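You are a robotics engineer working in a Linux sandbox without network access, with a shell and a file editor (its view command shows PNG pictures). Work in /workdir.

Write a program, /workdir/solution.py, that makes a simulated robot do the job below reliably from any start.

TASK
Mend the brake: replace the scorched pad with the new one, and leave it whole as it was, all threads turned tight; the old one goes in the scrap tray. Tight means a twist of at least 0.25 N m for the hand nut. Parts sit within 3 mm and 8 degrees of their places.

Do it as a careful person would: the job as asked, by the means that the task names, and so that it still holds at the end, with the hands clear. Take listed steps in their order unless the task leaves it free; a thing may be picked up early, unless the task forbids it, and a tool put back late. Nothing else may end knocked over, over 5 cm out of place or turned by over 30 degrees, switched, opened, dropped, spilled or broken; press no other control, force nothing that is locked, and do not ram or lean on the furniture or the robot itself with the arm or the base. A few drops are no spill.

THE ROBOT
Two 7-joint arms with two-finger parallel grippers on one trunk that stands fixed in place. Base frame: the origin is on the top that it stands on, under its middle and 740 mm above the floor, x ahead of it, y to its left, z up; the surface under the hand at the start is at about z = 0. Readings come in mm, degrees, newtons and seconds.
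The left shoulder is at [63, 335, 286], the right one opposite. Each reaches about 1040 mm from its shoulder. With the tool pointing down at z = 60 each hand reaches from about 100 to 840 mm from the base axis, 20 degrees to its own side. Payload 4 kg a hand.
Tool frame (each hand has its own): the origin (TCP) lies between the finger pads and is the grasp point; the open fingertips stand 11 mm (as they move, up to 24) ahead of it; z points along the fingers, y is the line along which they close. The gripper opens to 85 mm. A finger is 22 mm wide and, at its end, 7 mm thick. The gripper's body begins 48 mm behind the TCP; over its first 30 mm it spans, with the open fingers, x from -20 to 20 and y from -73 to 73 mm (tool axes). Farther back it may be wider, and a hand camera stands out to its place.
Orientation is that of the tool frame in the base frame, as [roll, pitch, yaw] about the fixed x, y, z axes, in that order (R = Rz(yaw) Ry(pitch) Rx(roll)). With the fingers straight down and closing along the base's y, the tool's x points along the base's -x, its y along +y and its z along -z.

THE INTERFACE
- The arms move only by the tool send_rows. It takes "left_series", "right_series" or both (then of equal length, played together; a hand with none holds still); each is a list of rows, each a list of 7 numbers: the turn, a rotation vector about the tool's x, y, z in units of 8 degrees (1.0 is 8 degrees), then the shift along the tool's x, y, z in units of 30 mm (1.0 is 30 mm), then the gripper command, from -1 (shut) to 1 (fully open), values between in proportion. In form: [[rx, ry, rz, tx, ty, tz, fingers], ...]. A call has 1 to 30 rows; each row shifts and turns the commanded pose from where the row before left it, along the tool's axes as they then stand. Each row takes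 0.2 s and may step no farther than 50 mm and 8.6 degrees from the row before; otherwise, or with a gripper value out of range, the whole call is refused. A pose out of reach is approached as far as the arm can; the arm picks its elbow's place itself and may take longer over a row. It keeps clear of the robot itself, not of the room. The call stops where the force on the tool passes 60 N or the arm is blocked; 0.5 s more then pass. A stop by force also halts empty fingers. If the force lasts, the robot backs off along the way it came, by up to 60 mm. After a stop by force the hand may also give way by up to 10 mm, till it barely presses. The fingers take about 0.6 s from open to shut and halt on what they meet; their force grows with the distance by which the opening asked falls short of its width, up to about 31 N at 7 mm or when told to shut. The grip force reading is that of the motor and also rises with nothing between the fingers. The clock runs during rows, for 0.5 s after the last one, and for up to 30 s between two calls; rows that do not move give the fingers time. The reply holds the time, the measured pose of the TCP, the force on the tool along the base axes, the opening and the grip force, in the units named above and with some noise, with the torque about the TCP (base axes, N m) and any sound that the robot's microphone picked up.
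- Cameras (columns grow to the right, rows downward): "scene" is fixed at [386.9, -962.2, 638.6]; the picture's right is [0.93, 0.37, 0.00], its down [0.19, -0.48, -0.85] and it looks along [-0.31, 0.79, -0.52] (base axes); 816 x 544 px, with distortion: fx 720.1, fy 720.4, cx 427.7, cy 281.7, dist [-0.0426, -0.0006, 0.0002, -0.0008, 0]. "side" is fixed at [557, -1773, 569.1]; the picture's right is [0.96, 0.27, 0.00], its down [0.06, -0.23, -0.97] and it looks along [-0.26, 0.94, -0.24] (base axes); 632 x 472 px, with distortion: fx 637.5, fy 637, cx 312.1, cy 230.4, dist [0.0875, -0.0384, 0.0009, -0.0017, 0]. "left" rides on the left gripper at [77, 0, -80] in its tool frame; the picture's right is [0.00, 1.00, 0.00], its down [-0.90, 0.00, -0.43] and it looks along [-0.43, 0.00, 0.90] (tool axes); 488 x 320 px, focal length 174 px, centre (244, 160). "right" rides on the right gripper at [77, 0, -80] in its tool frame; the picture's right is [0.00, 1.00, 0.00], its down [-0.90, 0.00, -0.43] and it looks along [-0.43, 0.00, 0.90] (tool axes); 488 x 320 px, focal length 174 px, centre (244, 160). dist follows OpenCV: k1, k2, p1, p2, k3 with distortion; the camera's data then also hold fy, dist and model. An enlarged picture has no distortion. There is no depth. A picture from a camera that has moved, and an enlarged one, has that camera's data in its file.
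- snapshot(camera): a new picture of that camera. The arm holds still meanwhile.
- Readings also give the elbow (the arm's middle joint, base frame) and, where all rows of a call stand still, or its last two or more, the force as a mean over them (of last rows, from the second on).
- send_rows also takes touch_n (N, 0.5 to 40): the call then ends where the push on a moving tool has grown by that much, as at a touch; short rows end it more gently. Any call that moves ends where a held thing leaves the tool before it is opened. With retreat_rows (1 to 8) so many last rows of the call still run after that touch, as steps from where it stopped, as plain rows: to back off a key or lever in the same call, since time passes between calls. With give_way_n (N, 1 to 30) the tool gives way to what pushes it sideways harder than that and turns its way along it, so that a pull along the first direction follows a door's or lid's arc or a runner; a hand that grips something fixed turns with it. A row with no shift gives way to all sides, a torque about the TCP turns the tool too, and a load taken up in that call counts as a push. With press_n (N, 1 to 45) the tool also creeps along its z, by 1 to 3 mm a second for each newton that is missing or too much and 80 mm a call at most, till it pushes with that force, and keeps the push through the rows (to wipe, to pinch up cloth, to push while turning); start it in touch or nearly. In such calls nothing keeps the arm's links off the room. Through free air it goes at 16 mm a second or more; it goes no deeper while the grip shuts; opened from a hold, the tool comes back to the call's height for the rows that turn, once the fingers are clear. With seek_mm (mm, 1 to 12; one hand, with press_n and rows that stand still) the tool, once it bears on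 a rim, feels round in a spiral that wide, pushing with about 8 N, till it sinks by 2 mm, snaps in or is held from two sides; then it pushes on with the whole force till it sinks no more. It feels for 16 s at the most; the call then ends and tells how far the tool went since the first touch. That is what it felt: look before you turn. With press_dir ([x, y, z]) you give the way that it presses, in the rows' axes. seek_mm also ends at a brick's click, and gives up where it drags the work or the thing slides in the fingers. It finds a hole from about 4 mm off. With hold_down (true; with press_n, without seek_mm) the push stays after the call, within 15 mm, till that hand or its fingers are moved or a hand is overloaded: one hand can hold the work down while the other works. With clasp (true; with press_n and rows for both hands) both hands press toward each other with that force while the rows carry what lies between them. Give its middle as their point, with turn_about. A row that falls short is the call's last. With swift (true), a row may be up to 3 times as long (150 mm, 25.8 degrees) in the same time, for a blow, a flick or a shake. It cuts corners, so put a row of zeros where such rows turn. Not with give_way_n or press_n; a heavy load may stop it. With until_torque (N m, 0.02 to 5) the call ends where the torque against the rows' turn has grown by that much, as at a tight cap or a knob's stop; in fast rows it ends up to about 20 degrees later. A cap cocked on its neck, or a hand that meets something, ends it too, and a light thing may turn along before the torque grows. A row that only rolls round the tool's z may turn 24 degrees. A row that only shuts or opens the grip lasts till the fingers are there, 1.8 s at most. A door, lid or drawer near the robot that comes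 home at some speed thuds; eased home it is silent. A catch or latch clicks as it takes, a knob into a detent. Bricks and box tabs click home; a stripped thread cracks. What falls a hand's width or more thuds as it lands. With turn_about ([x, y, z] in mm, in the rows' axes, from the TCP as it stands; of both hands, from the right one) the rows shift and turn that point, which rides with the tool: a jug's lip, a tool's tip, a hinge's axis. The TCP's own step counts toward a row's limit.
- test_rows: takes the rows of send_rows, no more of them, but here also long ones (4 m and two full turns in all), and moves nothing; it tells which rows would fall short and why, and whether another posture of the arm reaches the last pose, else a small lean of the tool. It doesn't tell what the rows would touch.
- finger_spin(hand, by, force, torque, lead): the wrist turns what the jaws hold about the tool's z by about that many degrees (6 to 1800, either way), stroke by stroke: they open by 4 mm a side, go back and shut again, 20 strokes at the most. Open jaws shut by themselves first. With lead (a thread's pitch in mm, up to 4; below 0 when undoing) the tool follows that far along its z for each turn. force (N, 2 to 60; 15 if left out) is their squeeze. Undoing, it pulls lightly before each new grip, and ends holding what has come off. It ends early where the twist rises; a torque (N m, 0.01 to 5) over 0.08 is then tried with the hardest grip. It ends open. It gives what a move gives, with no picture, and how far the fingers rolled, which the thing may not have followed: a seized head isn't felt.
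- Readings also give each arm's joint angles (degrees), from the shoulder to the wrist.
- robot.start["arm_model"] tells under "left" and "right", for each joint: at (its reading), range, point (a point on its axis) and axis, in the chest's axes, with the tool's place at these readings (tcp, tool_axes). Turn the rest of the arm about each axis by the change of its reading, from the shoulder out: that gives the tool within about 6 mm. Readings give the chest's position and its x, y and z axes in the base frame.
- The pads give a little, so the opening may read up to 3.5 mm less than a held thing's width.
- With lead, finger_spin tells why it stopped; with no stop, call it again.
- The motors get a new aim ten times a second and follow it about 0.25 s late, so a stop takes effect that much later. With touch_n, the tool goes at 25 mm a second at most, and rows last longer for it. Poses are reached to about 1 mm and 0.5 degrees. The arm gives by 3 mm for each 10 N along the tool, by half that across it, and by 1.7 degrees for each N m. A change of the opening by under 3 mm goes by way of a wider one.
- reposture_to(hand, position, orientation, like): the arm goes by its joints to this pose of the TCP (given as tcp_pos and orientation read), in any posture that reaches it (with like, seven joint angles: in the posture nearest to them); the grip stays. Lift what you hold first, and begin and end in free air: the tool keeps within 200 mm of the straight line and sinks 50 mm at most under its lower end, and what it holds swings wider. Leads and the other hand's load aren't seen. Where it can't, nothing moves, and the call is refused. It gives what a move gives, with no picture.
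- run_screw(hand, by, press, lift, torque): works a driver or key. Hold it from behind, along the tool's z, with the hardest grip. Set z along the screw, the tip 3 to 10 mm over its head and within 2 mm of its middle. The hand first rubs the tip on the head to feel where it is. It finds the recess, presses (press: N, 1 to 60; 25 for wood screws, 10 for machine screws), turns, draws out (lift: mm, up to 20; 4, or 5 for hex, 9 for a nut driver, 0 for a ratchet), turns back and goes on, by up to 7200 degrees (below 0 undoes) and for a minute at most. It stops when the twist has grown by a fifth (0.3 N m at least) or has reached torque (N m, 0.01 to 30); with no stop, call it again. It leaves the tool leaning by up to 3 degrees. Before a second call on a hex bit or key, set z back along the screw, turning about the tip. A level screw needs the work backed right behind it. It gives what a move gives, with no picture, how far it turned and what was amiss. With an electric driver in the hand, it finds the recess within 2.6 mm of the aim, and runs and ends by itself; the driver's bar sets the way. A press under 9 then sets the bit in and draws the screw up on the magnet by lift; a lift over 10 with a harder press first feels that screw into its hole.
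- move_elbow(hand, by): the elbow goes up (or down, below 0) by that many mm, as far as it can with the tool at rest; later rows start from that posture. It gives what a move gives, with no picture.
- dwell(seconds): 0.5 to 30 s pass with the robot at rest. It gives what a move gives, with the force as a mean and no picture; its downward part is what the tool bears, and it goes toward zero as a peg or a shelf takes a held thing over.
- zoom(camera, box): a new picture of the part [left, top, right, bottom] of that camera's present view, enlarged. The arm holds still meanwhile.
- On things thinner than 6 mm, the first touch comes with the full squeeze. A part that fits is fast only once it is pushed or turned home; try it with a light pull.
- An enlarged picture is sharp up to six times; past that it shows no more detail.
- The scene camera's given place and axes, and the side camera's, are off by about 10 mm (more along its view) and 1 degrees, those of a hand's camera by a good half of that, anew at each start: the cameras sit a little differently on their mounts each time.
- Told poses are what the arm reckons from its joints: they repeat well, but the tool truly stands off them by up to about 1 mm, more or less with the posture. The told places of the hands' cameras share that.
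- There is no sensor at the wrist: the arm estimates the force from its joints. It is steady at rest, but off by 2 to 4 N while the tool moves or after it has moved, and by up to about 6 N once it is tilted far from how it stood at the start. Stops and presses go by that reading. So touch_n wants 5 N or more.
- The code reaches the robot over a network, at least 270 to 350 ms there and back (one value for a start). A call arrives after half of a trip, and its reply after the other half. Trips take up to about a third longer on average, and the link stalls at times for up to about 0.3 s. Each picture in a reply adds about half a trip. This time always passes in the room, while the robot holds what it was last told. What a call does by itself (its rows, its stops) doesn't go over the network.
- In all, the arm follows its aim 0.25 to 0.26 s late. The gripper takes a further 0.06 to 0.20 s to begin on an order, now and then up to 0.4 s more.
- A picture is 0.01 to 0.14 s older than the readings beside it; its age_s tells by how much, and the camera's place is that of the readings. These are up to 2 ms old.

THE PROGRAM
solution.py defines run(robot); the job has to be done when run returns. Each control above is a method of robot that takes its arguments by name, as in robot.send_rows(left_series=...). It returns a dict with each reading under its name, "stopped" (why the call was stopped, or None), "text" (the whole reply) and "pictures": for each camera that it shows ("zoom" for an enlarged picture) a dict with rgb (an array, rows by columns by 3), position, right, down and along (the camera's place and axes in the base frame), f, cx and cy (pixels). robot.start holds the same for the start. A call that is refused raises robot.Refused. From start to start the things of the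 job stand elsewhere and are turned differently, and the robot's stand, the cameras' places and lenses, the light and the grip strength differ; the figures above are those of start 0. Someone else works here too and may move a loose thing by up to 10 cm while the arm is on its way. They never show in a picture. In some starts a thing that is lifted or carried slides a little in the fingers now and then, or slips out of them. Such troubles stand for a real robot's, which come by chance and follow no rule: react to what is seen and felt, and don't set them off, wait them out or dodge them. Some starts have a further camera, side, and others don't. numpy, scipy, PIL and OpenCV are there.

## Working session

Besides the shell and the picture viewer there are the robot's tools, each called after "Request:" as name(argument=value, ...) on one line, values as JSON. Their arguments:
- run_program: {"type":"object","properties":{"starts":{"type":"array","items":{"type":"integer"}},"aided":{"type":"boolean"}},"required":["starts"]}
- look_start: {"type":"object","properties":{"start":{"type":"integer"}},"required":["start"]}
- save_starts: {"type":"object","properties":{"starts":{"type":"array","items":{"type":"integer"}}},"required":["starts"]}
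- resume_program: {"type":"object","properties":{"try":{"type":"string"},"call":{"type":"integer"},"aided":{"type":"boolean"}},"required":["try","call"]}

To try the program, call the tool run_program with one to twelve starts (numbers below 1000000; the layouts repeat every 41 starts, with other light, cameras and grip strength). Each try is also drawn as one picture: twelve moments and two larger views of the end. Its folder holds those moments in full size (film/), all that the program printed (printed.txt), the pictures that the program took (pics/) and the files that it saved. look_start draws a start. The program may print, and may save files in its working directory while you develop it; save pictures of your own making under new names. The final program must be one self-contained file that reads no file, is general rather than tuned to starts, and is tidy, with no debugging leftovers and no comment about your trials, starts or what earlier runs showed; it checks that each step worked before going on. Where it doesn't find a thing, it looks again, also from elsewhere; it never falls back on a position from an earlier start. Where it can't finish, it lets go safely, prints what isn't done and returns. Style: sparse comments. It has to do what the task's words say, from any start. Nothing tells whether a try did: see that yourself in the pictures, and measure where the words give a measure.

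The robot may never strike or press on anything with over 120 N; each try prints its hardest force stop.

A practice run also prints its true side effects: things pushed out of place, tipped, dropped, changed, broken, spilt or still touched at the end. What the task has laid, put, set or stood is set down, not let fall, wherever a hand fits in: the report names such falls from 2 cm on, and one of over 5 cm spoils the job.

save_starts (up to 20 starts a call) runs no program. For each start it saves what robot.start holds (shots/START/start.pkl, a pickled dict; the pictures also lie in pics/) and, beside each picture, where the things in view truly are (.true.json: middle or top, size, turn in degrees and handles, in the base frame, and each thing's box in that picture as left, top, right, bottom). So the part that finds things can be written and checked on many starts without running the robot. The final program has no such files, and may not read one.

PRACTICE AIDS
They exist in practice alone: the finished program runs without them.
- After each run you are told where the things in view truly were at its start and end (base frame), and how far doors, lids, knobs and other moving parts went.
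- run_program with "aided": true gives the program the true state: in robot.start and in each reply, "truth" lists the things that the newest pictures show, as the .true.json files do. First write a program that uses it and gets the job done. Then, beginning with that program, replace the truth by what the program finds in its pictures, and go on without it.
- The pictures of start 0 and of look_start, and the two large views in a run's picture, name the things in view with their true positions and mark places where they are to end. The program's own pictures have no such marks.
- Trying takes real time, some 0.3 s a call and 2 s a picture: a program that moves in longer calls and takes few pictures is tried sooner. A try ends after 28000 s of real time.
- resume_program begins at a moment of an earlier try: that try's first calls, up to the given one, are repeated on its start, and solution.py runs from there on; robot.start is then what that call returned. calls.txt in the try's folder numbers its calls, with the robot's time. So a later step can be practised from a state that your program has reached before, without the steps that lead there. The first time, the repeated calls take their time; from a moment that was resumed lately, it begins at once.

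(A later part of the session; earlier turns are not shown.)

Request:
run_program(starts=[2,3,8,10,17,19,21,4], aided=true)

```text
start 2: the program ran to its end; ended at 790 s after 373 calls; force stops 0; side effects: none; picture: runs/016_start2/film.png
truly, at the start (base frame, mm): new pad middle [183.0, -79.0, 10.0], turned -158.0 degrees; pad middle [150.0, 6.0, 32.0], turned -90.0 degrees; pad middle [188.0, 28.0, 32.0], turned -90.0 degrees; pressure plate middle [150.0, 50.0, 52.0], turned -90.0 degrees; brake spring middle [150.0, 50.0, 73.0], turned -90.0 degrees; thrust collar middle [150.0, 50.0, 88.0], turned -90.0 degrees; hand nut middle [150.0, 50.0, 102.0], turned -90.0 degrees; scorched pad middle [112.0, 28.0, 32.0], turned -90.0 degrees; scrap tray top [210.0, -250.0, 4.0], turned -90.0 degrees; leaflet middle [476.0, -12.0, 133.0], turned -102.0 degrees; scrap tray middle [210.0, -250.0, 15.0], turned -90.0 degrees
truly, at the end (base frame, mm): new pad middle [111.0, 28.0, 32.0], turned -20.0 degrees; pad middle [150.0, 6.0, 32.0], turned -93.0 degrees; pad middle [188.0, 28.0, 32.0], turned -90.0 degrees; pad middle [188.0, 72.0, 32.0], turned -90.0 degrees; pad middle [150.0, 94.0, 32.0], turned -90.0 degrees; pad middle [112.0, 72.0, 32.0], turned -90.0 degrees; pressure plate middle [150.0, 50.0, 52.0], turned -107.0 degrees; brake spring middle [150.0, 51.0, 73.0], turned 48.0 degrees; thrust collar middle [150.0, 50.0, 88.0], turned -87.0 degrees; hand nut middle [150.0, 50.0, 102.0], turned 165.0 degrees; scorched pad middle [210.0, -250.0, 14.0], turned -102.0 degrees; scrap tray top [210.0, -250.0, 4.0], turned -90.0 degrees; scrap tray middle [210.0, -250.0, 15.0], turned -90.0 degrees; leaflet middle [476.0, -12.0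, 133.0], turned -102.0 degrees
[100] Setback: the brake spring slipped out of the fingers.
[127] Setback: the brake spring is not to be found.
[193] Setback: the new pad slipped out of the fingers.
[210] Setback: the new pad is out of reach.
[223] Setback: the new pad is out of reach.
[373] The brake is mended.

start 3: the program ran to its end; ended at 618 s after 286 calls; force stops 0; side effects: none; picture: runs/016_start3/film.png
truly, at the start (base frame, mm): new pad middle [188.0, -91.0, 10.0], turned 75.0 degrees; pad middle [50.0, -106.0, 32.0], turned 90.0 degrees; pad middle [12.0, -128.0, 32.0], turned 90.0 degrees; pad middle [88.0, -172.0, 32.0], turned 90.0 degrees; pressure plate middle [50.0, -150.0, 52.0], turned 90.0 degrees; brake spring middle [50.0, -150.0, 73.0], turned 90.0 degrees; thrust collar middle [50.0, -150.0, 88.0], turned 90.0 degrees; hand nut middle [50.0, -150.0, 102.0], turned 90.0 degrees; scorched pad middle [88.0, -128.0, 32.0], turned 90.0 degrees; scrap tray top [167.0, 112.0, 4.0], turned 65.0 degrees
truly, at the end (base frame, mm): new pad middle [88.0, -128.0, 32.0], turned -26.0 degrees; pad middle [50.0, -106.0, 32.0], turned 90.0 degrees; pad middle [12.0, -128.0, 32.0], turned 90.0 degrees; pad middle [88.0, -172.0, 32.0], turned 90.0 degrees; pressure plate middle [50.0, -150.0, 52.0], turned 135.0 degrees; brake spring middle [50.0, -150.0, 73.0], turned 89.0 degrees; thrust collar middle [50.0, -150.0, 88.0], turned 123.0 degrees; hand nut middle [50.0, -150.0, 102.0], turned 66.0 degrees; scorched pad middle [175.0, 107.0, 14.0], turned -154.0 degrees; scrap tray top [167.0, 112.0, 4.0], turned 65.0 degrees; scrap tray middle [167.0, 112.0, 15.0], turned 65.0 degrees; leaflet middle [-207.0, -55.0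, 133.0], turned 76.0 degrees
[77] Setback: the hand nut slipped out of the fingers.
[217] Setback: the thrust collar slipped out of the fingers.
[286] The brake is mended.

start 8: the program ran to its end; ended at 830 s after 378 calls; force stops 0; side effects: none; picture: runs/016_start8/film.png
truly, at the start (base frame, mm): new pad middle [3.0, -109.0, 10.0], turned 116.0 degrees; pad middle [150.0, 6.0, 32.0], turned -90.0 degrees; pad middle [150.0, 94.0, 32.0], turned -90.0 degrees; pad middle [112.0, 72.0, 32.0], turned -90.0 degrees; pressure plate middle [150.0, 50.0, 52.0], turned -90.0 degrees; brake spring middle [150.0, 50.0, 73.0], turned -90.0 degrees; thrust collar middle [150.0, 50.0, 88.0], turned -90.0 degrees; hand nut middle [150.0, 50.0, 102.0], turned -90.0 degrees; scorched pad middle [112.0, 28.0, 32.0], turned -90.0 degrees; scrap tray top [113.0, -116.0, 4.0], turned -173.0 degrees; leaflet middle [490.0, 19.0, 133.0], turned -85.0 degrees
truly, at the end (base frame, mm): new pad middle [112.0, 28.0, 32.0], turned 7.0 degrees; pad middle [150.0, 6.0, 32.0], turned -90.0 degrees; pad middle [150.0, 94.0, 32.0], turned -90.0 degrees; pad middle [112.0, 72.0, 32.0], turned -90.0 degrees; pressure plate middle [150.0, 50.0, 52.0], turned 0.0 degrees; brake spring middle [149.0, 50.0, 73.0], turned -137.0 degrees; thrust collar middle [150.0, 50.0, 88.0], turned -88.0 degrees; hand nut middle [150.0, 50.0, 102.0], turned 74.0 degrees; scorched pad middle [114.0, -117.0, 14.0], turned -41.0 degrees; scrap tray top [113.0, -116.0, 4.0], turned -173.0 degrees; scrap tray middle [113.0, -116.0, 15.0], turned -173.0 degrees; leaflet middle [490.0, 19.0, 133.0], turned -85.0 degrees
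[110] Setback: the pressure plate slipped out of the fingers.
[195] Setback: the brake spring is not where it should be.
[242] Setback: the hand nut slipped out of the fingers.
[269] Setback: the hand nut is not to be found.
[300] Setback: the hand nut is not to be found.
[378] The brake is mended.

start 10: the program ran to its end; ended at 695 s after 299 calls; force stops 0; side effects: none; picture: runs/016_start10/film.png
truly, at the start (base frame, mm): new pad middle [30.0, -153.0, 10.0], turned 12.0 degrees; pad middle [150.0, -106.0, 32.0], turned -90.0 degrees; pad middle [112.0, -128.0, 32.0], turned -90.0 degrees; pressure plate middle [150.0, -150.0, 52.0], turned -90.0 degrees; brake spring middle [150.0, -150.0, 73.0], turned -90.0 degrees; thrust collar middle [150.0, -150.0, 88.0], turned -90.0 degrees; hand nut middle [150.0, -150.0, 102.0], turned -90.0 degrees; scrap tray top [210.0, -450.0, 4.0], turned -90.0 degrees; leaflet middle [405.0, -279.0, 133.0], turned -86.0 degrees; scrap tray middle [210.0, -450.0, 15.0], turned -90.0 degrees
truly, at the end (base frame, mm): pad middle [150.0, -194.0, 32.0], turned -90.0 degrees; pad middle [188.0, -172.0, 32.0], turned -90.0 degrees; pad middle [188.0, -128.0, 32.0], turned -90.0 degrees; pad middle [150.0, -106.0, 32.0], turned -90.0 degrees; pad middle [112.0, -128.0, 32.0], turned -90.0 degrees; pressure plate middle [150.0, -150.0, 52.0], turned -44.0 degrees; brake spring middle [150.0, -150.0, 73.0], turned -90.0 degrees; thrust collar middle [150.0, -150.0, 88.0], turned -95.0 degrees; hand nut middle [150.0, -150.0, 102.0], turned 41.0 degrees; scorched pad middle [210.0, -446.0, 14.0], turned -23.0 degrees; scrap tray top [210.0, -450.0, 4.0], turned -90.0 degrees; leaflet middle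 [405.0, -279.0, 133.0], turned -86.0 degrees; scrap tray middle [210.0, -450.0, 15.0], turned -90.0 degrees
[125] Setback: the scorched pad slipped out of the fingers.
[157] Setback: the fingers did not get hold of the new pad.
[204] Setback: the pressure plate slipped out of the fingers.
[299] The brake is mended.

start 17: the program ran to its end; ended at 817 s after 423 calls; force stops 0; side effects: none; picture: runs/016_start17/film.png
truly, at the start (base frame, mm): new pad middle [234.0, -37.0, 10.0], turned 59.0 degrees; pad middle [100.0, -156.0, 32.0], turned 90.0 degrees; pad middle [62.0, -178.0, 32.0], turned 90.0 degrees; pressure plate middle [100.0, -200.0, 52.0], turned 90.0 degrees; brake spring middle [100.0, -200.0, 73.0], turned 90.0 degrees; thrust collar middle [100.0, -200.0, 88.0], turned 90.0 degrees; hand nut middle [100.0, -200.0, 102.0], turned 90.0 degrees; scorched pad middle [138.0, -178.0, 32.0], turned 90.0 degrees; scrap tray top [134.0, 35.0, 4.0], turned -103.0 degrees
truly, at the end (base frame, mm): new pad middle [138.0, -178.0, 32.0], turned 107.0 degrees; pad middle [100.0, -156.0, 32.0], turned 90.0 degrees; pad middle [62.0, -178.0, 32.0], turned 90.0 degrees; pressure plate middle [100.0, -200.0, 52.0], turned 95.0 degrees; brake spring middle [100.0, -201.0, 73.0], turned 74.0 degrees; thrust collar middle [100.0, -200.0, 88.0], turned 87.0 degrees; hand nut middle [100.0, -200.0, 102.0], turned 167.0 degrees; scorched pad middle [137.0, 32.0, 14.0], turned 26.0 degrees; scrap tray top [134.0, 35.0, 4.0], turned -103.0 degrees; scrap tray middle [134.0, 35.0, 15.0], turned -103.0 degrees; leaflet middle [-140.0, -295.0, 133.0], turned 85.0 degrees
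[149] Setback: the scrap tray does not stay put.
[171] Setback: the scrap tray does not stay put.
[232] Setback: the brake spring slipped out of the fingers.
[259] Setback: the brake spring is not to be found.
[327] Setback: the hand nut slipped out of the fingers.
[346] Setback: the hand nut slipped out of the fingers.
[423] The brake is mended.

start 19: the program ran to its end; ended at 526 s after 242 calls; force stops 0; side effects: none; picture: runs/016_start19/film.png
truly, at the start (base frame, mm): new pad middle [46.0, -190.0, 10.0], turned 178.0 degrees; pad middle [188.0, -28.0, 32.0], turned -90.0 degrees; pad middle [150.0, -6.0, 32.0], turned -90.0 degrees; pad middle [112.0, -28.0, 32.0], turned -90.0 degrees; pressure plate middle [150.0, -50.0, 52.0], turned -90.0 degrees; brake spring middle [150.0, -50.0, 73.0], turned -90.0 degrees; thrust collar middle [150.0, -50.0, 88.0], turned -90.0 degrees; hand nut middle [150.0, -50.0, 102.0], turned -90.0 degrees; scrap tray top [205.0, -235.0, 4.0], turned 10.0 degrees; leaflet middle [466.0, -34.0, 133.0], turned -100.0 degrees
truly, at the end (base frame, mm): new pad middle [112.0, -72.0, 32.0], turned -142.0 degrees; pad middle [150.0, -94.0, 32.0], turned -90.0 degrees; pad middle [188.0, -28.0, 32.0], turned -90.0 degrees; pad middle [150.0, -6.0, 32.0], turned -90.0 degrees; pad middle [112.0, -27.0, 32.0], turned -91.0 degrees; pressure plate middle [150.0, -50.0, 52.0], turned 45.0 degrees; brake spring middle [150.0, -51.0, 73.0], turned -76.0 degrees; thrust collar middle [149.0, -50.0, 88.0], turned -93.0 degrees; hand nut middle [150.0, -50.0, 102.0], turned 50.0 degrees; scorched pad middle [202.0, -235.0, 14.0], turned -176.0 degrees; scrap tray top [205.0, -235.0, 4.0], turned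 10.0 degrees; scrap tray middle [205.0, -235.0, 15.0], turned 10.0 degrees; leaflet middle [466.0, -34.0, 133.0], turned -100.0 degrees
[111] Setback: the pressure plate slipped out of the fingers.
[148] Setback: the new pad is not where it should be.
[242] The brake is mended.

start 21: the program ran to its end; ended at 648 s after 324 calls; force stops 0; side effects: none; picture: runs/016_start21/film.png
truly, at the start (base frame, mm): new pad middle [174.0, -279.0, 10.0], turned 152.0 degrees; pad middle [102.0, -173.0, 32.0], turned -45.0 degrees; pad middle [40.0, -110.0, 32.0], turned -45.0 degrees; pad middle [28.0, -153.0, 32.0], turned -45.0 degrees; pressure plate middle [71.0, -141.0, 52.0], turned -45.0 degrees; brake spring middle [71.0, -141.0, 73.0], turned -45.0 degrees; thrust collar middle [71.0, -141.0, 88.0], turned -45.0 degrees; hand nut middle [71.0, -141.0, 102.0], turned -45.0 degrees; scorched pad middle [59.0, -184.0, 32.0], turned -45.0 degrees; scrap tray top [325.0, -311.0, 4.0], turned -45.0 degrees; scrap tray middle [325.0, -311.0, 15.0], turned -45.0 degrees; leaflet middle [242.0, 40.0, 133.0], turned -44.0 degrees
truly, at the end (base frame, mm): new pad middle [174.0, -279.0, 10.0], turned 152.0 degrees; pad middle [102.0, -173.0, 32.0], turned -45.0 degrees; pad middle [113.0, -130.0, 32.0], turned -45.0 degrees; pad middle [82.0, -99.0, 32.0], turned -45.0 degrees; pad middle [40.0, -110.0, 32.0], turned -45.0 degrees; pad middle [28.0, -153.0, 32.0], turned -45.0 degrees; pressure plate middle [-60.0, -251.0, 11.0], turned -57.0 degrees; brake spring middle [250.0, -172.0, 10.0], turned -135.0 degrees; thrust collar middle [150.0, -231.0, 5.0], turned 6.0 degrees; hand nut middle [209.0, -201.0, 9.0], turned 116.0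 degrees; scorched pad middle [62.0, -270.0, 14.0], turned 125.0 degrees; scrap tray top [325.0, -311.0, 4.0], turned -45.0 degrees; leaflet middle [242.0, 40.0, 133.0], turned -44.0 degrees; scrap tray middle [325.0, -311.0, 15.0], turned -45.0 degrees
[91] Setback: the thrust collar slipped out of the fingers.
[150] Setback: the scorched pad slipped out of the fingers.
[179] Setback: the scorched pad is not to be found.
[208] Setback: the scorched pad is out of reach.
[224] Setback: the scorched pad is out of reach.
[260] Setback: the fingers did not get hold of the scorched pad.
[271] Setback: the scorched pad is out of reach.
[305] Setback: the fingers did not get hold of the scorched pad.
[322] Setback: the scorched pad is out of reach.
[322] Not done: put it in the scrap tray; put in the new pad; put in the pressure plate; put in the brake spring; put in the thrust collar; screw the hand nut tight; check the scrap tray; move the hand clear

start 4: the program ran to its end; ended at 568 s after 270 calls; force stops 0; side effects: fb nut on the floor; picture: runs/016_start4/film.png
truly, at the start (base frame, mm): new pad middle [368.0, -346.0, 10.0], turned 86.0 degrees; pad middle [243.0, -314.0, 32.0], turned -45.0 degrees; pad middle [255.0, -271.0, 32.0], turned -45.0 degrees; pressure plate middle [212.0, -283.0, 52.0], turned -45.0 degrees; brake spring middle [212.0, -283.0, 73.0], turned -45.0 degrees; thrust collar middle [212.0, -283.0, 88.0], turned -45.0 degrees; hand nut middle [212.0, -283.0, 102.0], turned -45.0 degrees; scorched pad middle [201.0, -325.0, 32.0], turned -45.0 degrees; scrap tray top [467.0, -453.0, 4.0], turned -45.0 degrees; leaflet middle [381.0, -88.0, 133.0], turned -29.0 degrees; scrap tray middle [467.0, -453.0,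 15.0], turned -45.0 degrees
truly, at the end (base frame, mm): new pad middle [368.0, -346.0, 10.0], turned 86.0 degrees; pad middle [243.0, -314.0, 32.0], turned -45.0 degrees; pad middle [255.0, -271.0, 32.0], turned -45.0 degrees; pad middle [224.0, -240.0, 32.0], turned -45.0 degrees; pressure plate middle [212.0, -283.0, 53.0], turned -45.0 degrees; brake spring middle [212.0, -283.0, 73.0], turned -45.0 degrees; thrust collar middle [212.0, -283.0, 88.0], turned -45.0 degrees; hand nut middle [-1245.0, 2.0, -719.0], turned 41.0 degrees; scorched pad middle [201.0, -325.0, 32.0], turned -45.0 degrees; scrap tray top [467.0, -453.0, 4.0], turned -45.0 degrees
[80] Setback: the hand nut slipped out of the fingers.
[107] Setback: the hand nut is not to be found.
[138] Setback: the hand nut is not to be found.
[168] Setback: the hand nut is not to be found.
[198] Setback: the hand nut is not to be found.
[229] Setback: the hand nut is not to be found.
[261] Setback: the hand nut is not to be found.
[268] Setback: the left arm was stopped: stopped in row 28 (left hand): the arm was blocked (upper arm on something outside); the commanded pose is now the measured one.
[268] Not done: ke off the thrust collar; take off the brake spring; take off the pressure plate; pick out the scorched pad; put it in the scrap tray; put in the new pad; put in the pressure plate; put in the brake spring; put in the thrust collar; screw the hand nut tight; check the scrap tray; move the hand clear
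```

```bash
cd /workdir; grep "MOVED\|DROP\|TRACE" runs/016_*/log.txt | cut -c6-120; for a in "17 125 175" "10 150 172" "4 258 270"; do set -- $a; echo "== $a"; dev/L 016_start$1 $2 $3 175 ; done
```

```text
016_start10/log.txt:[124 277] DROP scorched pad [ 111.4 -172.2   69.7]
016_start10/log.txt:[151 329] MOVED new pad [30.0, -153.0, 10.0] [0.0, -99.0, 10.0] last seen 150
016_start10/log.txt:[152 329] MOVED new pad [0.0, -99.0, 10.0] [-14.0, -72.0, 10.0] last seen 151
016_start10/log.txt:[203 413] DROP pressure plate [179.5  40.3 128.8]
016_start17/log.txt:[231 432] DROP brake spring [ 250.  -270.9  101.4]
016_start17/log.txt:[326 590] DROP hand nut [ 235.9 -195.3   73.1]
016_start17/log.txt:[345 619] DROP hand nut [293.1 -71.8  47.1]
016_start19/log.txt:[110 248] DROP pressure plate [244.8 113.  129.1]
016_start2/log.txt:[99 218] DROP brake spring [200.6  86.9 129.3]
016_start2/log.txt:[192 384] DROP new pad [131.3   7.9  70.7]
016_start21/log.txt:[90 208] DROP thrust collar [  87.8 -164.3  123.7]
016_start21/log.txt:[149 314] DROP scorched pad [  72.1 -178.6   86.8]
016_start3/log.txt:[76 174] DROP hand nut [  49.7 -149.5  128.2]
016_start3/log.txt:[216 442] DROP thrust collar [125.1 -75.7 123.5]
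016_start4/log.txt:[79 189] DROP hand nut [ 185.7 -264.1  164.4]
016_start4/log.txt:[80 191] MOVED hand nut [-1063.0, 125.0, -719.0] [-1245.0, 2.0, -719.0] last seen 79
016_start8/log.txt:[109 243] DROP pressure plate [150.   50.1 129.4]
016_start8/log.txt:[194 403] MOVED brake spring [290.0, 130.0, 10.0] [317.0, 148.0, 10.0] last seen 193
016_start8/log.txt:[195 403] MOVED brake spring [317.0, 148.0, 10.0] [332.0, 158.0, 10.0] last seen 194
016_start8/log.txt:[241 480] DROP hand nut [218.9  56.4 127.4]
016_start8/log.txt:[328 634] MOVED hand nut [290.0, 51.0, 16.0] [290.0, 62.0, 9.0] last seen 327
== 17 125 175
[125 264] send l 1 [99.8, -200.1, 71.4] [180. -0.3 45.1] F [0.8, 0.9, 1.6] w 37.60 ['head pan, tilt: [-10.8, 66.3]']
[125 264] HOLD left pressure plate [-0.1 0. 18.9] 0.00 37.60
[126 268] send l 16 {'touch_n': 22} [99.2, -200.8, 148.6] [180. -0.3 45.1] F [0.9, 0.1, -4.0] w 37.60 ['head pan, tilt: [-10.8, 66.3]']
[128 273] send l 9 [190.7, -359.7, 65.5] [179.9 0.1 45.5] F [0.8, -0.9, -4.0] w 36.00 ['head pan, tilt: [-10.8, 66.3]']
[129 276] send l 12 {'touch_n': 7} [190.9, -359.7, 30.7] [179.9 0.1 45.4] F [0.4, 0.3, -0.8] w 36.00 ['head pan, tilt: [-10.8, 66.3]', "stopped in row 11 (left hand): touch
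[129 276] felt 19.40 11.30 pressure plate [ 190.9 -359.8 11.8]
[130 278] send l 1 [191.0, -359.9, 31.0] [179.9 0.1 45.4] F [0.9, -0.8, 1.0] w 52.80 ['head pan, tilt: [-10.8, 66.3]']
[131 279] send l 3 [190.7, -359.9, 67.1] [179.9 0.1 45.4] F [-0.7, -2.7, 0.6] w 52.80 ['head pan, tilt: [-10.8, 66.3]']
[132 279] shifted pressure plate [ 190.9 -359.8 10.5] 20 -> [ 191.3 -359.9 10.5] tilt 0/0 met 0.60 true ([191.0, -360.0, 11.0], 0, 81.0)
[132 279] STEP find_scorched_pad
[134 285] send l 21 [99.0, -200.5, 165.1] [179.9 -0.3 30.3] F [0.5, -1.2, 1.3] w 52.80 ['head pan, tilt: [-10.8, 66.3]']
[135 285] align [ 101.2 -199.4 29.5] 0.81
[135 285] STEP scrap
[137 288] send l 4 [138.3, -178.4, 94.2] [-179.8 0. 33.7] F [-0.1, 0.0, 2.2] w 38.80 ['head pan, tilt: [-10.8, 66.3]']
[138 291] send l 10 {'touch_n': 8.0} [138.2, -178.3, 55.5] [-179.8 0. 33.7] F [1.4, -0.6, 3.8] w 38.80 ['head pan, tilt: [-10.8, 66.3]']
[138 291] felt 56.13 -0.63 None None
[139 292] send l 1 [138.4, -178.2, 56.5] [-179.8 0. 33.7] F [1.7, 1.3, 3.4] w 27.20 ['head pan, tilt: [-10.8, 66.3]']
[139 292] HOLD left scorched pad [-0.3 0. 24.5] 0.00 27.20
[140 294] send l 8 {'touch_n': 22} [137.9, -178.5, 94.5] [-179.9 0. 33.7] F [2.8, -0.8, 0.5] w 27.20 ['head pan, tilt: [-10.8, 66.3]']
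[142 298] send l 8 [137.3, 33.5, 107.1] [-179.9 -0.2 -14.7] F [0.4, -0.9, 3.2] w 27.20 ['head pan, tilt: [-10.8, 66.3]']
[143 298] vote 1 [array([144., 30.]), array([ 96., -24.])]
[143 298] align [131.6 33.5 77. ] 0.85
[145 300] send l 2 [130.7, 33.3, 106.4] [-179.7 -0.1 -14.7] F [2.0, 0.1, 1.9] w 27.20 ['head pan, tilt: [-10.8, 66.3]']
[146 300] vote 1 [array([138., 30.]), array([144., 102.])]
[146 300] align [137.2 32.2 77.2] 0.78
[148 302] send l 1 [136.9, 32.3, 106.2] [-179.7 0. -14.6] F [0.1, -0.6, 0.9] w 27.20 ['head pan, tilt: [-10.8, 66.3]']
[149 302] vote 1 [array([144., 30.]), array([144., 102.])]
[149 302] align [131.7 33.6 77.1] 0.79
[149 302] PRINT Setback: the scrap tray does not stay put.
[151 307] send l 11 [109.7, -70.6, 72.1] [180. 0.1 -89.7] F [0.2, -0.9, 1.1] w 27.20 ['head pan, tilt: [-10.8, 66.3]']
[152 310] send l 12 {'touch_n': 7} [110.2, -70.6, 38.1] [179.9 0.1 -89.6] F [1.9, 0.1, 2.9] w 27.20 ['head pan, tilt: [-10.8, 66.3]', "stopped in row 10 (left hand): touch
[152 310] felt 24.50 13.60 scorched pad [110.2 -70.3 13.6]
[153 311] send l 1 [110.2, -70.6, 38.0] [179.9 0.1 -89.6] F [1.8, 0.4, 2.0] w 39.20 ['head pan, tilt: [-10.8, 66.3]']
[154 313] send l 3 [109.9, -70.3, 72.5] [-180. 0. -89.6] F [1.6, 0.3, 1.4] w 39.20 ['head pan, tilt: [-10.8, 66.3]']
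[155 313] shifted scorched pad [110.2 -70.3 10. ] 20 -> [110.3 -70.2 10. ] tilt 0/0 met 0.55 true ([110.0, -70.0, 10.0], 0, -33.0)
[157 315] send l 2 [109.9, -70.2, 72.2] [179.9 0.1 -89.6] F [0.8, 0.8, 3.2] w 39.20 ['head pan, tilt: [-10.8, 66.3]']
[158 315] shifted scorched pad [110.3 -70.2 10. ] 12.00 -> [110.3 -70.2 10. ] tilt 0/0 met 0.55 true ([110.0, -70.0, 10.0], 0, -33.0)
[159 317] send l 1 [109.9, -70.2, 72.2] [179.9 0.1 -89.6] F [0.3, 0.4, 3.4] w 39.20 ['head pan, tilt: [-10.8, 66.3]']
[160 320] send l 10 {'touch_n': 8.0} [110.5, -70.0, 33.9] [179.9 0.1 -89.6] F [2.2, -0.5, 2.1] w 39.20 ['head pan, tilt: [-10.8, 66.3]']
[160 320] felt 34.13 -0.23 None None
[161 321] send l 1 [110.5, -69.9, 33.9] [179.9 0.1 -89.6] F [1.0, -0.2, 4.0] w 27.20 ['head pan, tilt: [-10.8, 66.3]']
[161 321] HOLD left scorched pad [ 0.3 0. 23.9] -0.00 27.20
[162 323] send l 8 {'touch_n': 22} [110.1, -70.0, 71.8] [179.9 0.1 -89.6] F [0.6, -1.5, -0.2] w 27.20 ['head pan, tilt: [-10.8, 66.3]']
[164 327] send l 11 [130.5, 34.7, 104.9] [-179.9 0.1 -14.8] F [1.9, -0.9, 2.3] w 27.20 ['head pan, tilt: [-10.8, 66.3]']
[165 327] vote 1 [array([138., 30.]), array([162., 96.])]
[165 327] align [137. 32.5 77.1] 0.76
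[167 329] send l 2 [136.0, 32.7, 105.7] [-180. 0.1 -14.9] F [-0.9, 0.0, 0.4] w 27.20 ['head pan, tilt: [-10.8, 66.3]']
[168 329] vote 1 [array([144., 30.]), array([144., 102.])]
[168 329] align [131.7 33.8 76.9] 0.85
[170 332] send l 2 [131.0, 34.0, 105.6] [-179.9 0. -14.9] F [0.3, 1.3, 0.8] w 27.20 ['head pan, tilt: [-10.8, 66.3]']
[171 332] vote 1 [array([138., 30.]), array([144., 102.])]
[171 332] align [137.2 32.3 77. ] 0.78
[171 332] PRINT Setback: the scrap tray does not stay put.
[173 336] send l 11 [109.5, -70.2, 71.9] [-180. -0.1 -89.7] F [0.5, 1.3, 1.3] w 27.20 ['head pan, tilt: [-10.8, 66.3]']
[174 340] send l 13 {'touch_n': 7} [110.2, -70.5, 36.4] [-180. 0. -89.6] F [-1.2, 0.5, 2.6] w 27.20 ['head pan, tilt: [-10.8, 66.3]', "stopped in row 11 (left hand): touch
[174 340] felt 23.90 12.50 scorched pad [110.2 -70.8 12.5]
[175 341] send l 1 [110.4, -70.5, 36.3] [-180. 0. -89.6] F [-0.2, 0.8, 2.1] w 39.20 ['head pan, tilt: [-10.8, 66.3]']
== 10 150 172
[151 329] MOVED new pad [30.0, -153.0, 10.0] [0.0, -99.0, 10.0] last seen 150
[151 329] send l 26 [29.6, -153.6, 70.6] [-179.7 -0.1 -134.7] F [0.2, -1.6, -0.9] w 39.40 
[152 329] MOVED new pad [0.0, -99.0, 10.0] [-14.0, -72.0, 10.0] last seen 151
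[152 329] shifted new pad [ 29.8 -153.5 10. ] 12.00 -> None met 0.18 true ([-14.0, -72.0, 10.0], 0, 18.0)
[153 331] send l 1 [29.5, -153.7, 71.6] [-179.7 -0.2 -134.8] F [0.3, -4.1, -1.7] w 39.40 
[154 334] send l 10 {'touch_n': 8.0} [29.8, -153.8, 33.6] [-179.7 -0.2 -134.8] F [1.5, -2.9, -2.7] w 39.40 
[154 334] felt 34.13 -0.53 None None
[155 335] send l 1 [29.9, -153.6, 33.3] [-179.7 -0.2 -134.8] F [1.8, -2.2, -0.7] w 0.00 
[156 337] send l 1 [29.9, -153.6, 33.3] [-179.7 -0.2 -134.8] F [1.4, -1.7, -1.2] w 38.80 
[157 338] send l 3 [29.8, -154.3, 72.0] [-179.7 -0.3 -134.8] F [1.2, -1.9, -0.9] w 38.80 
[157 338] PRINT Setback: the fingers did not get hold of the new pad.
[159 341] send l 8 [29.9, -192.5, 300.3] [-179.9 -0.1 -119.7] F [-0.6, -1.0, -2.3] w 38.80 
[160 341] vote 1 [array([-12., -78.]), array([162., -78.])]
[162 345] send l 7 [68.1, -77.7, 189.2] [-179.9 0. -119.9] F [0.9, -2.0, -0.9] w 38.80 
[165 349] send l 13 [107.7, -37.7, 188.9] [-179.7 0.1 150.2] F [1.1, -0.7, -1.5] w 38.80 
[166 349] tumbled new pad 2355 -> [-15.7 -73. 9.6] tilt 0/0 met 0.65 0.62 0.65 0.62 0.50 0.67 0.62 0.60 0.65 0.62 0.59 0.58 true ([-14.0, -72.0, 10.0], 0, 18.0)
[168 356] send l 18 [-16.4, -78.7, 70.0] [-179.7 12.1 -105. ] F [0.1, 0.6, -0.9] w 38.80 
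[169 356] shifted new pad [-15.7 -73. 10. ] 12.00 -> [-14.6 -72. 10. ] tilt 0/0 met 0.64 true ([-14.0, -72.0, 10.0], 0, 18.0)
[170 358] send l 1 [-16.2, -77.1, 71.9] [-179.7 11.9 -105. ] F [-1.1, -1.7, -1.9] w 38.80 
[171 361] send l 10 {'touch_n': 8.0} [-16.0, -77.2, 33.7] [-179.7 11.9 -105. ] F [0.1, -1.8, 0.5] w 38.80 
[171 361] felt 33.61 0.09 None None
[172 362] send l 1 [-15.9, -77.2, 33.6] [-179.7 11.9 -105. ] F [-0.1, -1.8, 1.1] w 27.50 
[172 362] HOLD left new pad [-0.3 0. 24.2] -12.00 27.50
== 4 258 270
[260 547] send l 12 [372.2, -283.3, 189.9] [179.9 0. -90.1] F [2.2, 0.6, 1.5] w 56.90 
[261 547] tumbled hand nut 9586 -> None met 0.47 0.26 0.38 0.15 0.33 0.23 0.35 0.18 0.43 0.20 0.26 0.19 true ([-1245.0, 2.0, -719.0], 90, 41.0)
[261 547] PRINT Setback: the hand nut is not to be found.
[265 557] send l 21 [105.5, -23.9, 299.9] [-179.9 0.1 30. ] F [2.0, 0.6, 0.9] w 56.90 
[266 557] vote 9 [array([54., 30.]), array([ 186., -216.])]
[268 566] send l 29 [16.5, 142.4, 296.2] [ 179.5 0.8 -172.3] F [2.1, -1.1, 0.0] w 56.90 ['the left upper arm leant on something, up to 68 N', 'hardest press of base, trunk or 
[268 566] PRINT Setback: the left arm was stopped: stopped in row 28 (left hand): the arm was blocked (upper arm on something outside); 
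[268 566] PRINT Not done: take off the hand nut; take off the thrust collar; take off the brake spring; take off the pressure plate; pick out the scorched pad; put it in the s
[269 567] send l 1 [16.4, 142.7, 296.7] [ 179.4 0.9 -172.3] F [2.2, -0.9, 0.0] w 56.90 ['the left upper arm leant on something, up to 12 N', 'hardest press of base, trunk or a
[270 568] send l 1 [16.2, 142.8, 296.1] [ 179.7 1.1 -172.3] F [2.1, -0.5, -0.6] w 56.90 ['the left upper arm leant on something, up to 21 N', 'hardest press of base, trunk or 
```

```bash
cd /workdir && grep "^\[26[5-9] \|^\[270" runs/016_start4/log.txt | cut -c1-520; grep " room " runs/016_start4/log.txt; tail -5 runs/016_start4/calls.txt | cut -c1-300; ls runs/016_start4/film; grep -l "leant" runs/*/log.txt runs/*/printed.txt
```

```text
[265 557]    send l 21  [105.5, -23.9, 299.9] [-179.9    0.1   30. ] F [2.0, 0.6, 0.9] Tz -0.11 w 56.90 q3 30.90 
[266 557] vote 9 [array([54., 30.]), array([ 186., -216.])]
[268 566]    send l 29  [16.5, 142.4, 296.2] [ 179.5    0.8 -172.3] F [2.1, -1.1, 0.0] Tz -0.16 w 56.90 q3 21.60 ['the left upper arm leant on something, up to 68 N', 'hardest press of base, trunk or arm so far: 67 N', 'stops so far: 1', 'stopped in row 28 (left hand): the arm was blocked (upper arm on something outside); the commanded pose is now the measured one']
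[268 566] PRINT Setback: the left arm was stopped: stopped in row 28 (left hand): the arm was blocked (upper arm on something outside); the commanded pose is now the measured one.
[268 566] PRINT Not done: take off the hand nut; take off the thrust collar; take off the brake spring; take off the pressure plate; pick out the scorched pad; put it in the scrap tray; put in the new pad; put in the pressure plate; put in the brake spring; put in the thrust collar; screw the hand nut tight; check the scrap tray; move the hand clear
[269 567]    send l 1  [16.4, 142.7, 296.7] [ 179.4    0.9 -172.3] F [2.2, -0.9, 0.0] Tz -0.16 w 56.90 q3 21.50 ['the left upper arm leant on something, up to 12 N', 'hardest press of base, trunk or arm so far: 67 N', 'stops so far: 1']
[270 568]    send l 1  [16.2, 142.8, 296.1] [ 179.7    1.1 -172.3] F [2.1, -0.5, -0.6] Tz -0.19 w 56.90 q3 21.00 ['the left upper arm leant on something, up to 21 N', 'hardest press of base, trunk or arm so far: 67 N', 'stops so far: 1']
[24 33] room [ 214.  -285.2  -45.8] leaflet [381.8 -89.9 -30.1] reach [589.3 478.2 593.3 228.7]
266 557.7 s snapshot
267 559.3 s test_rows
268 565.6 s send_rows
269 566.6 s send_rows
270 567.7 s send_rows
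00_0s.png
01_23s.png
02_48s.png
03_92s.png
04_122s.png
05_153s.png
06_193s.png
07_243s.png
08_300s.png
09_405s.png
10_487s.png
11_568s.png
runs/016_start4/log.txt
runs/009_start45/printed.txt
```

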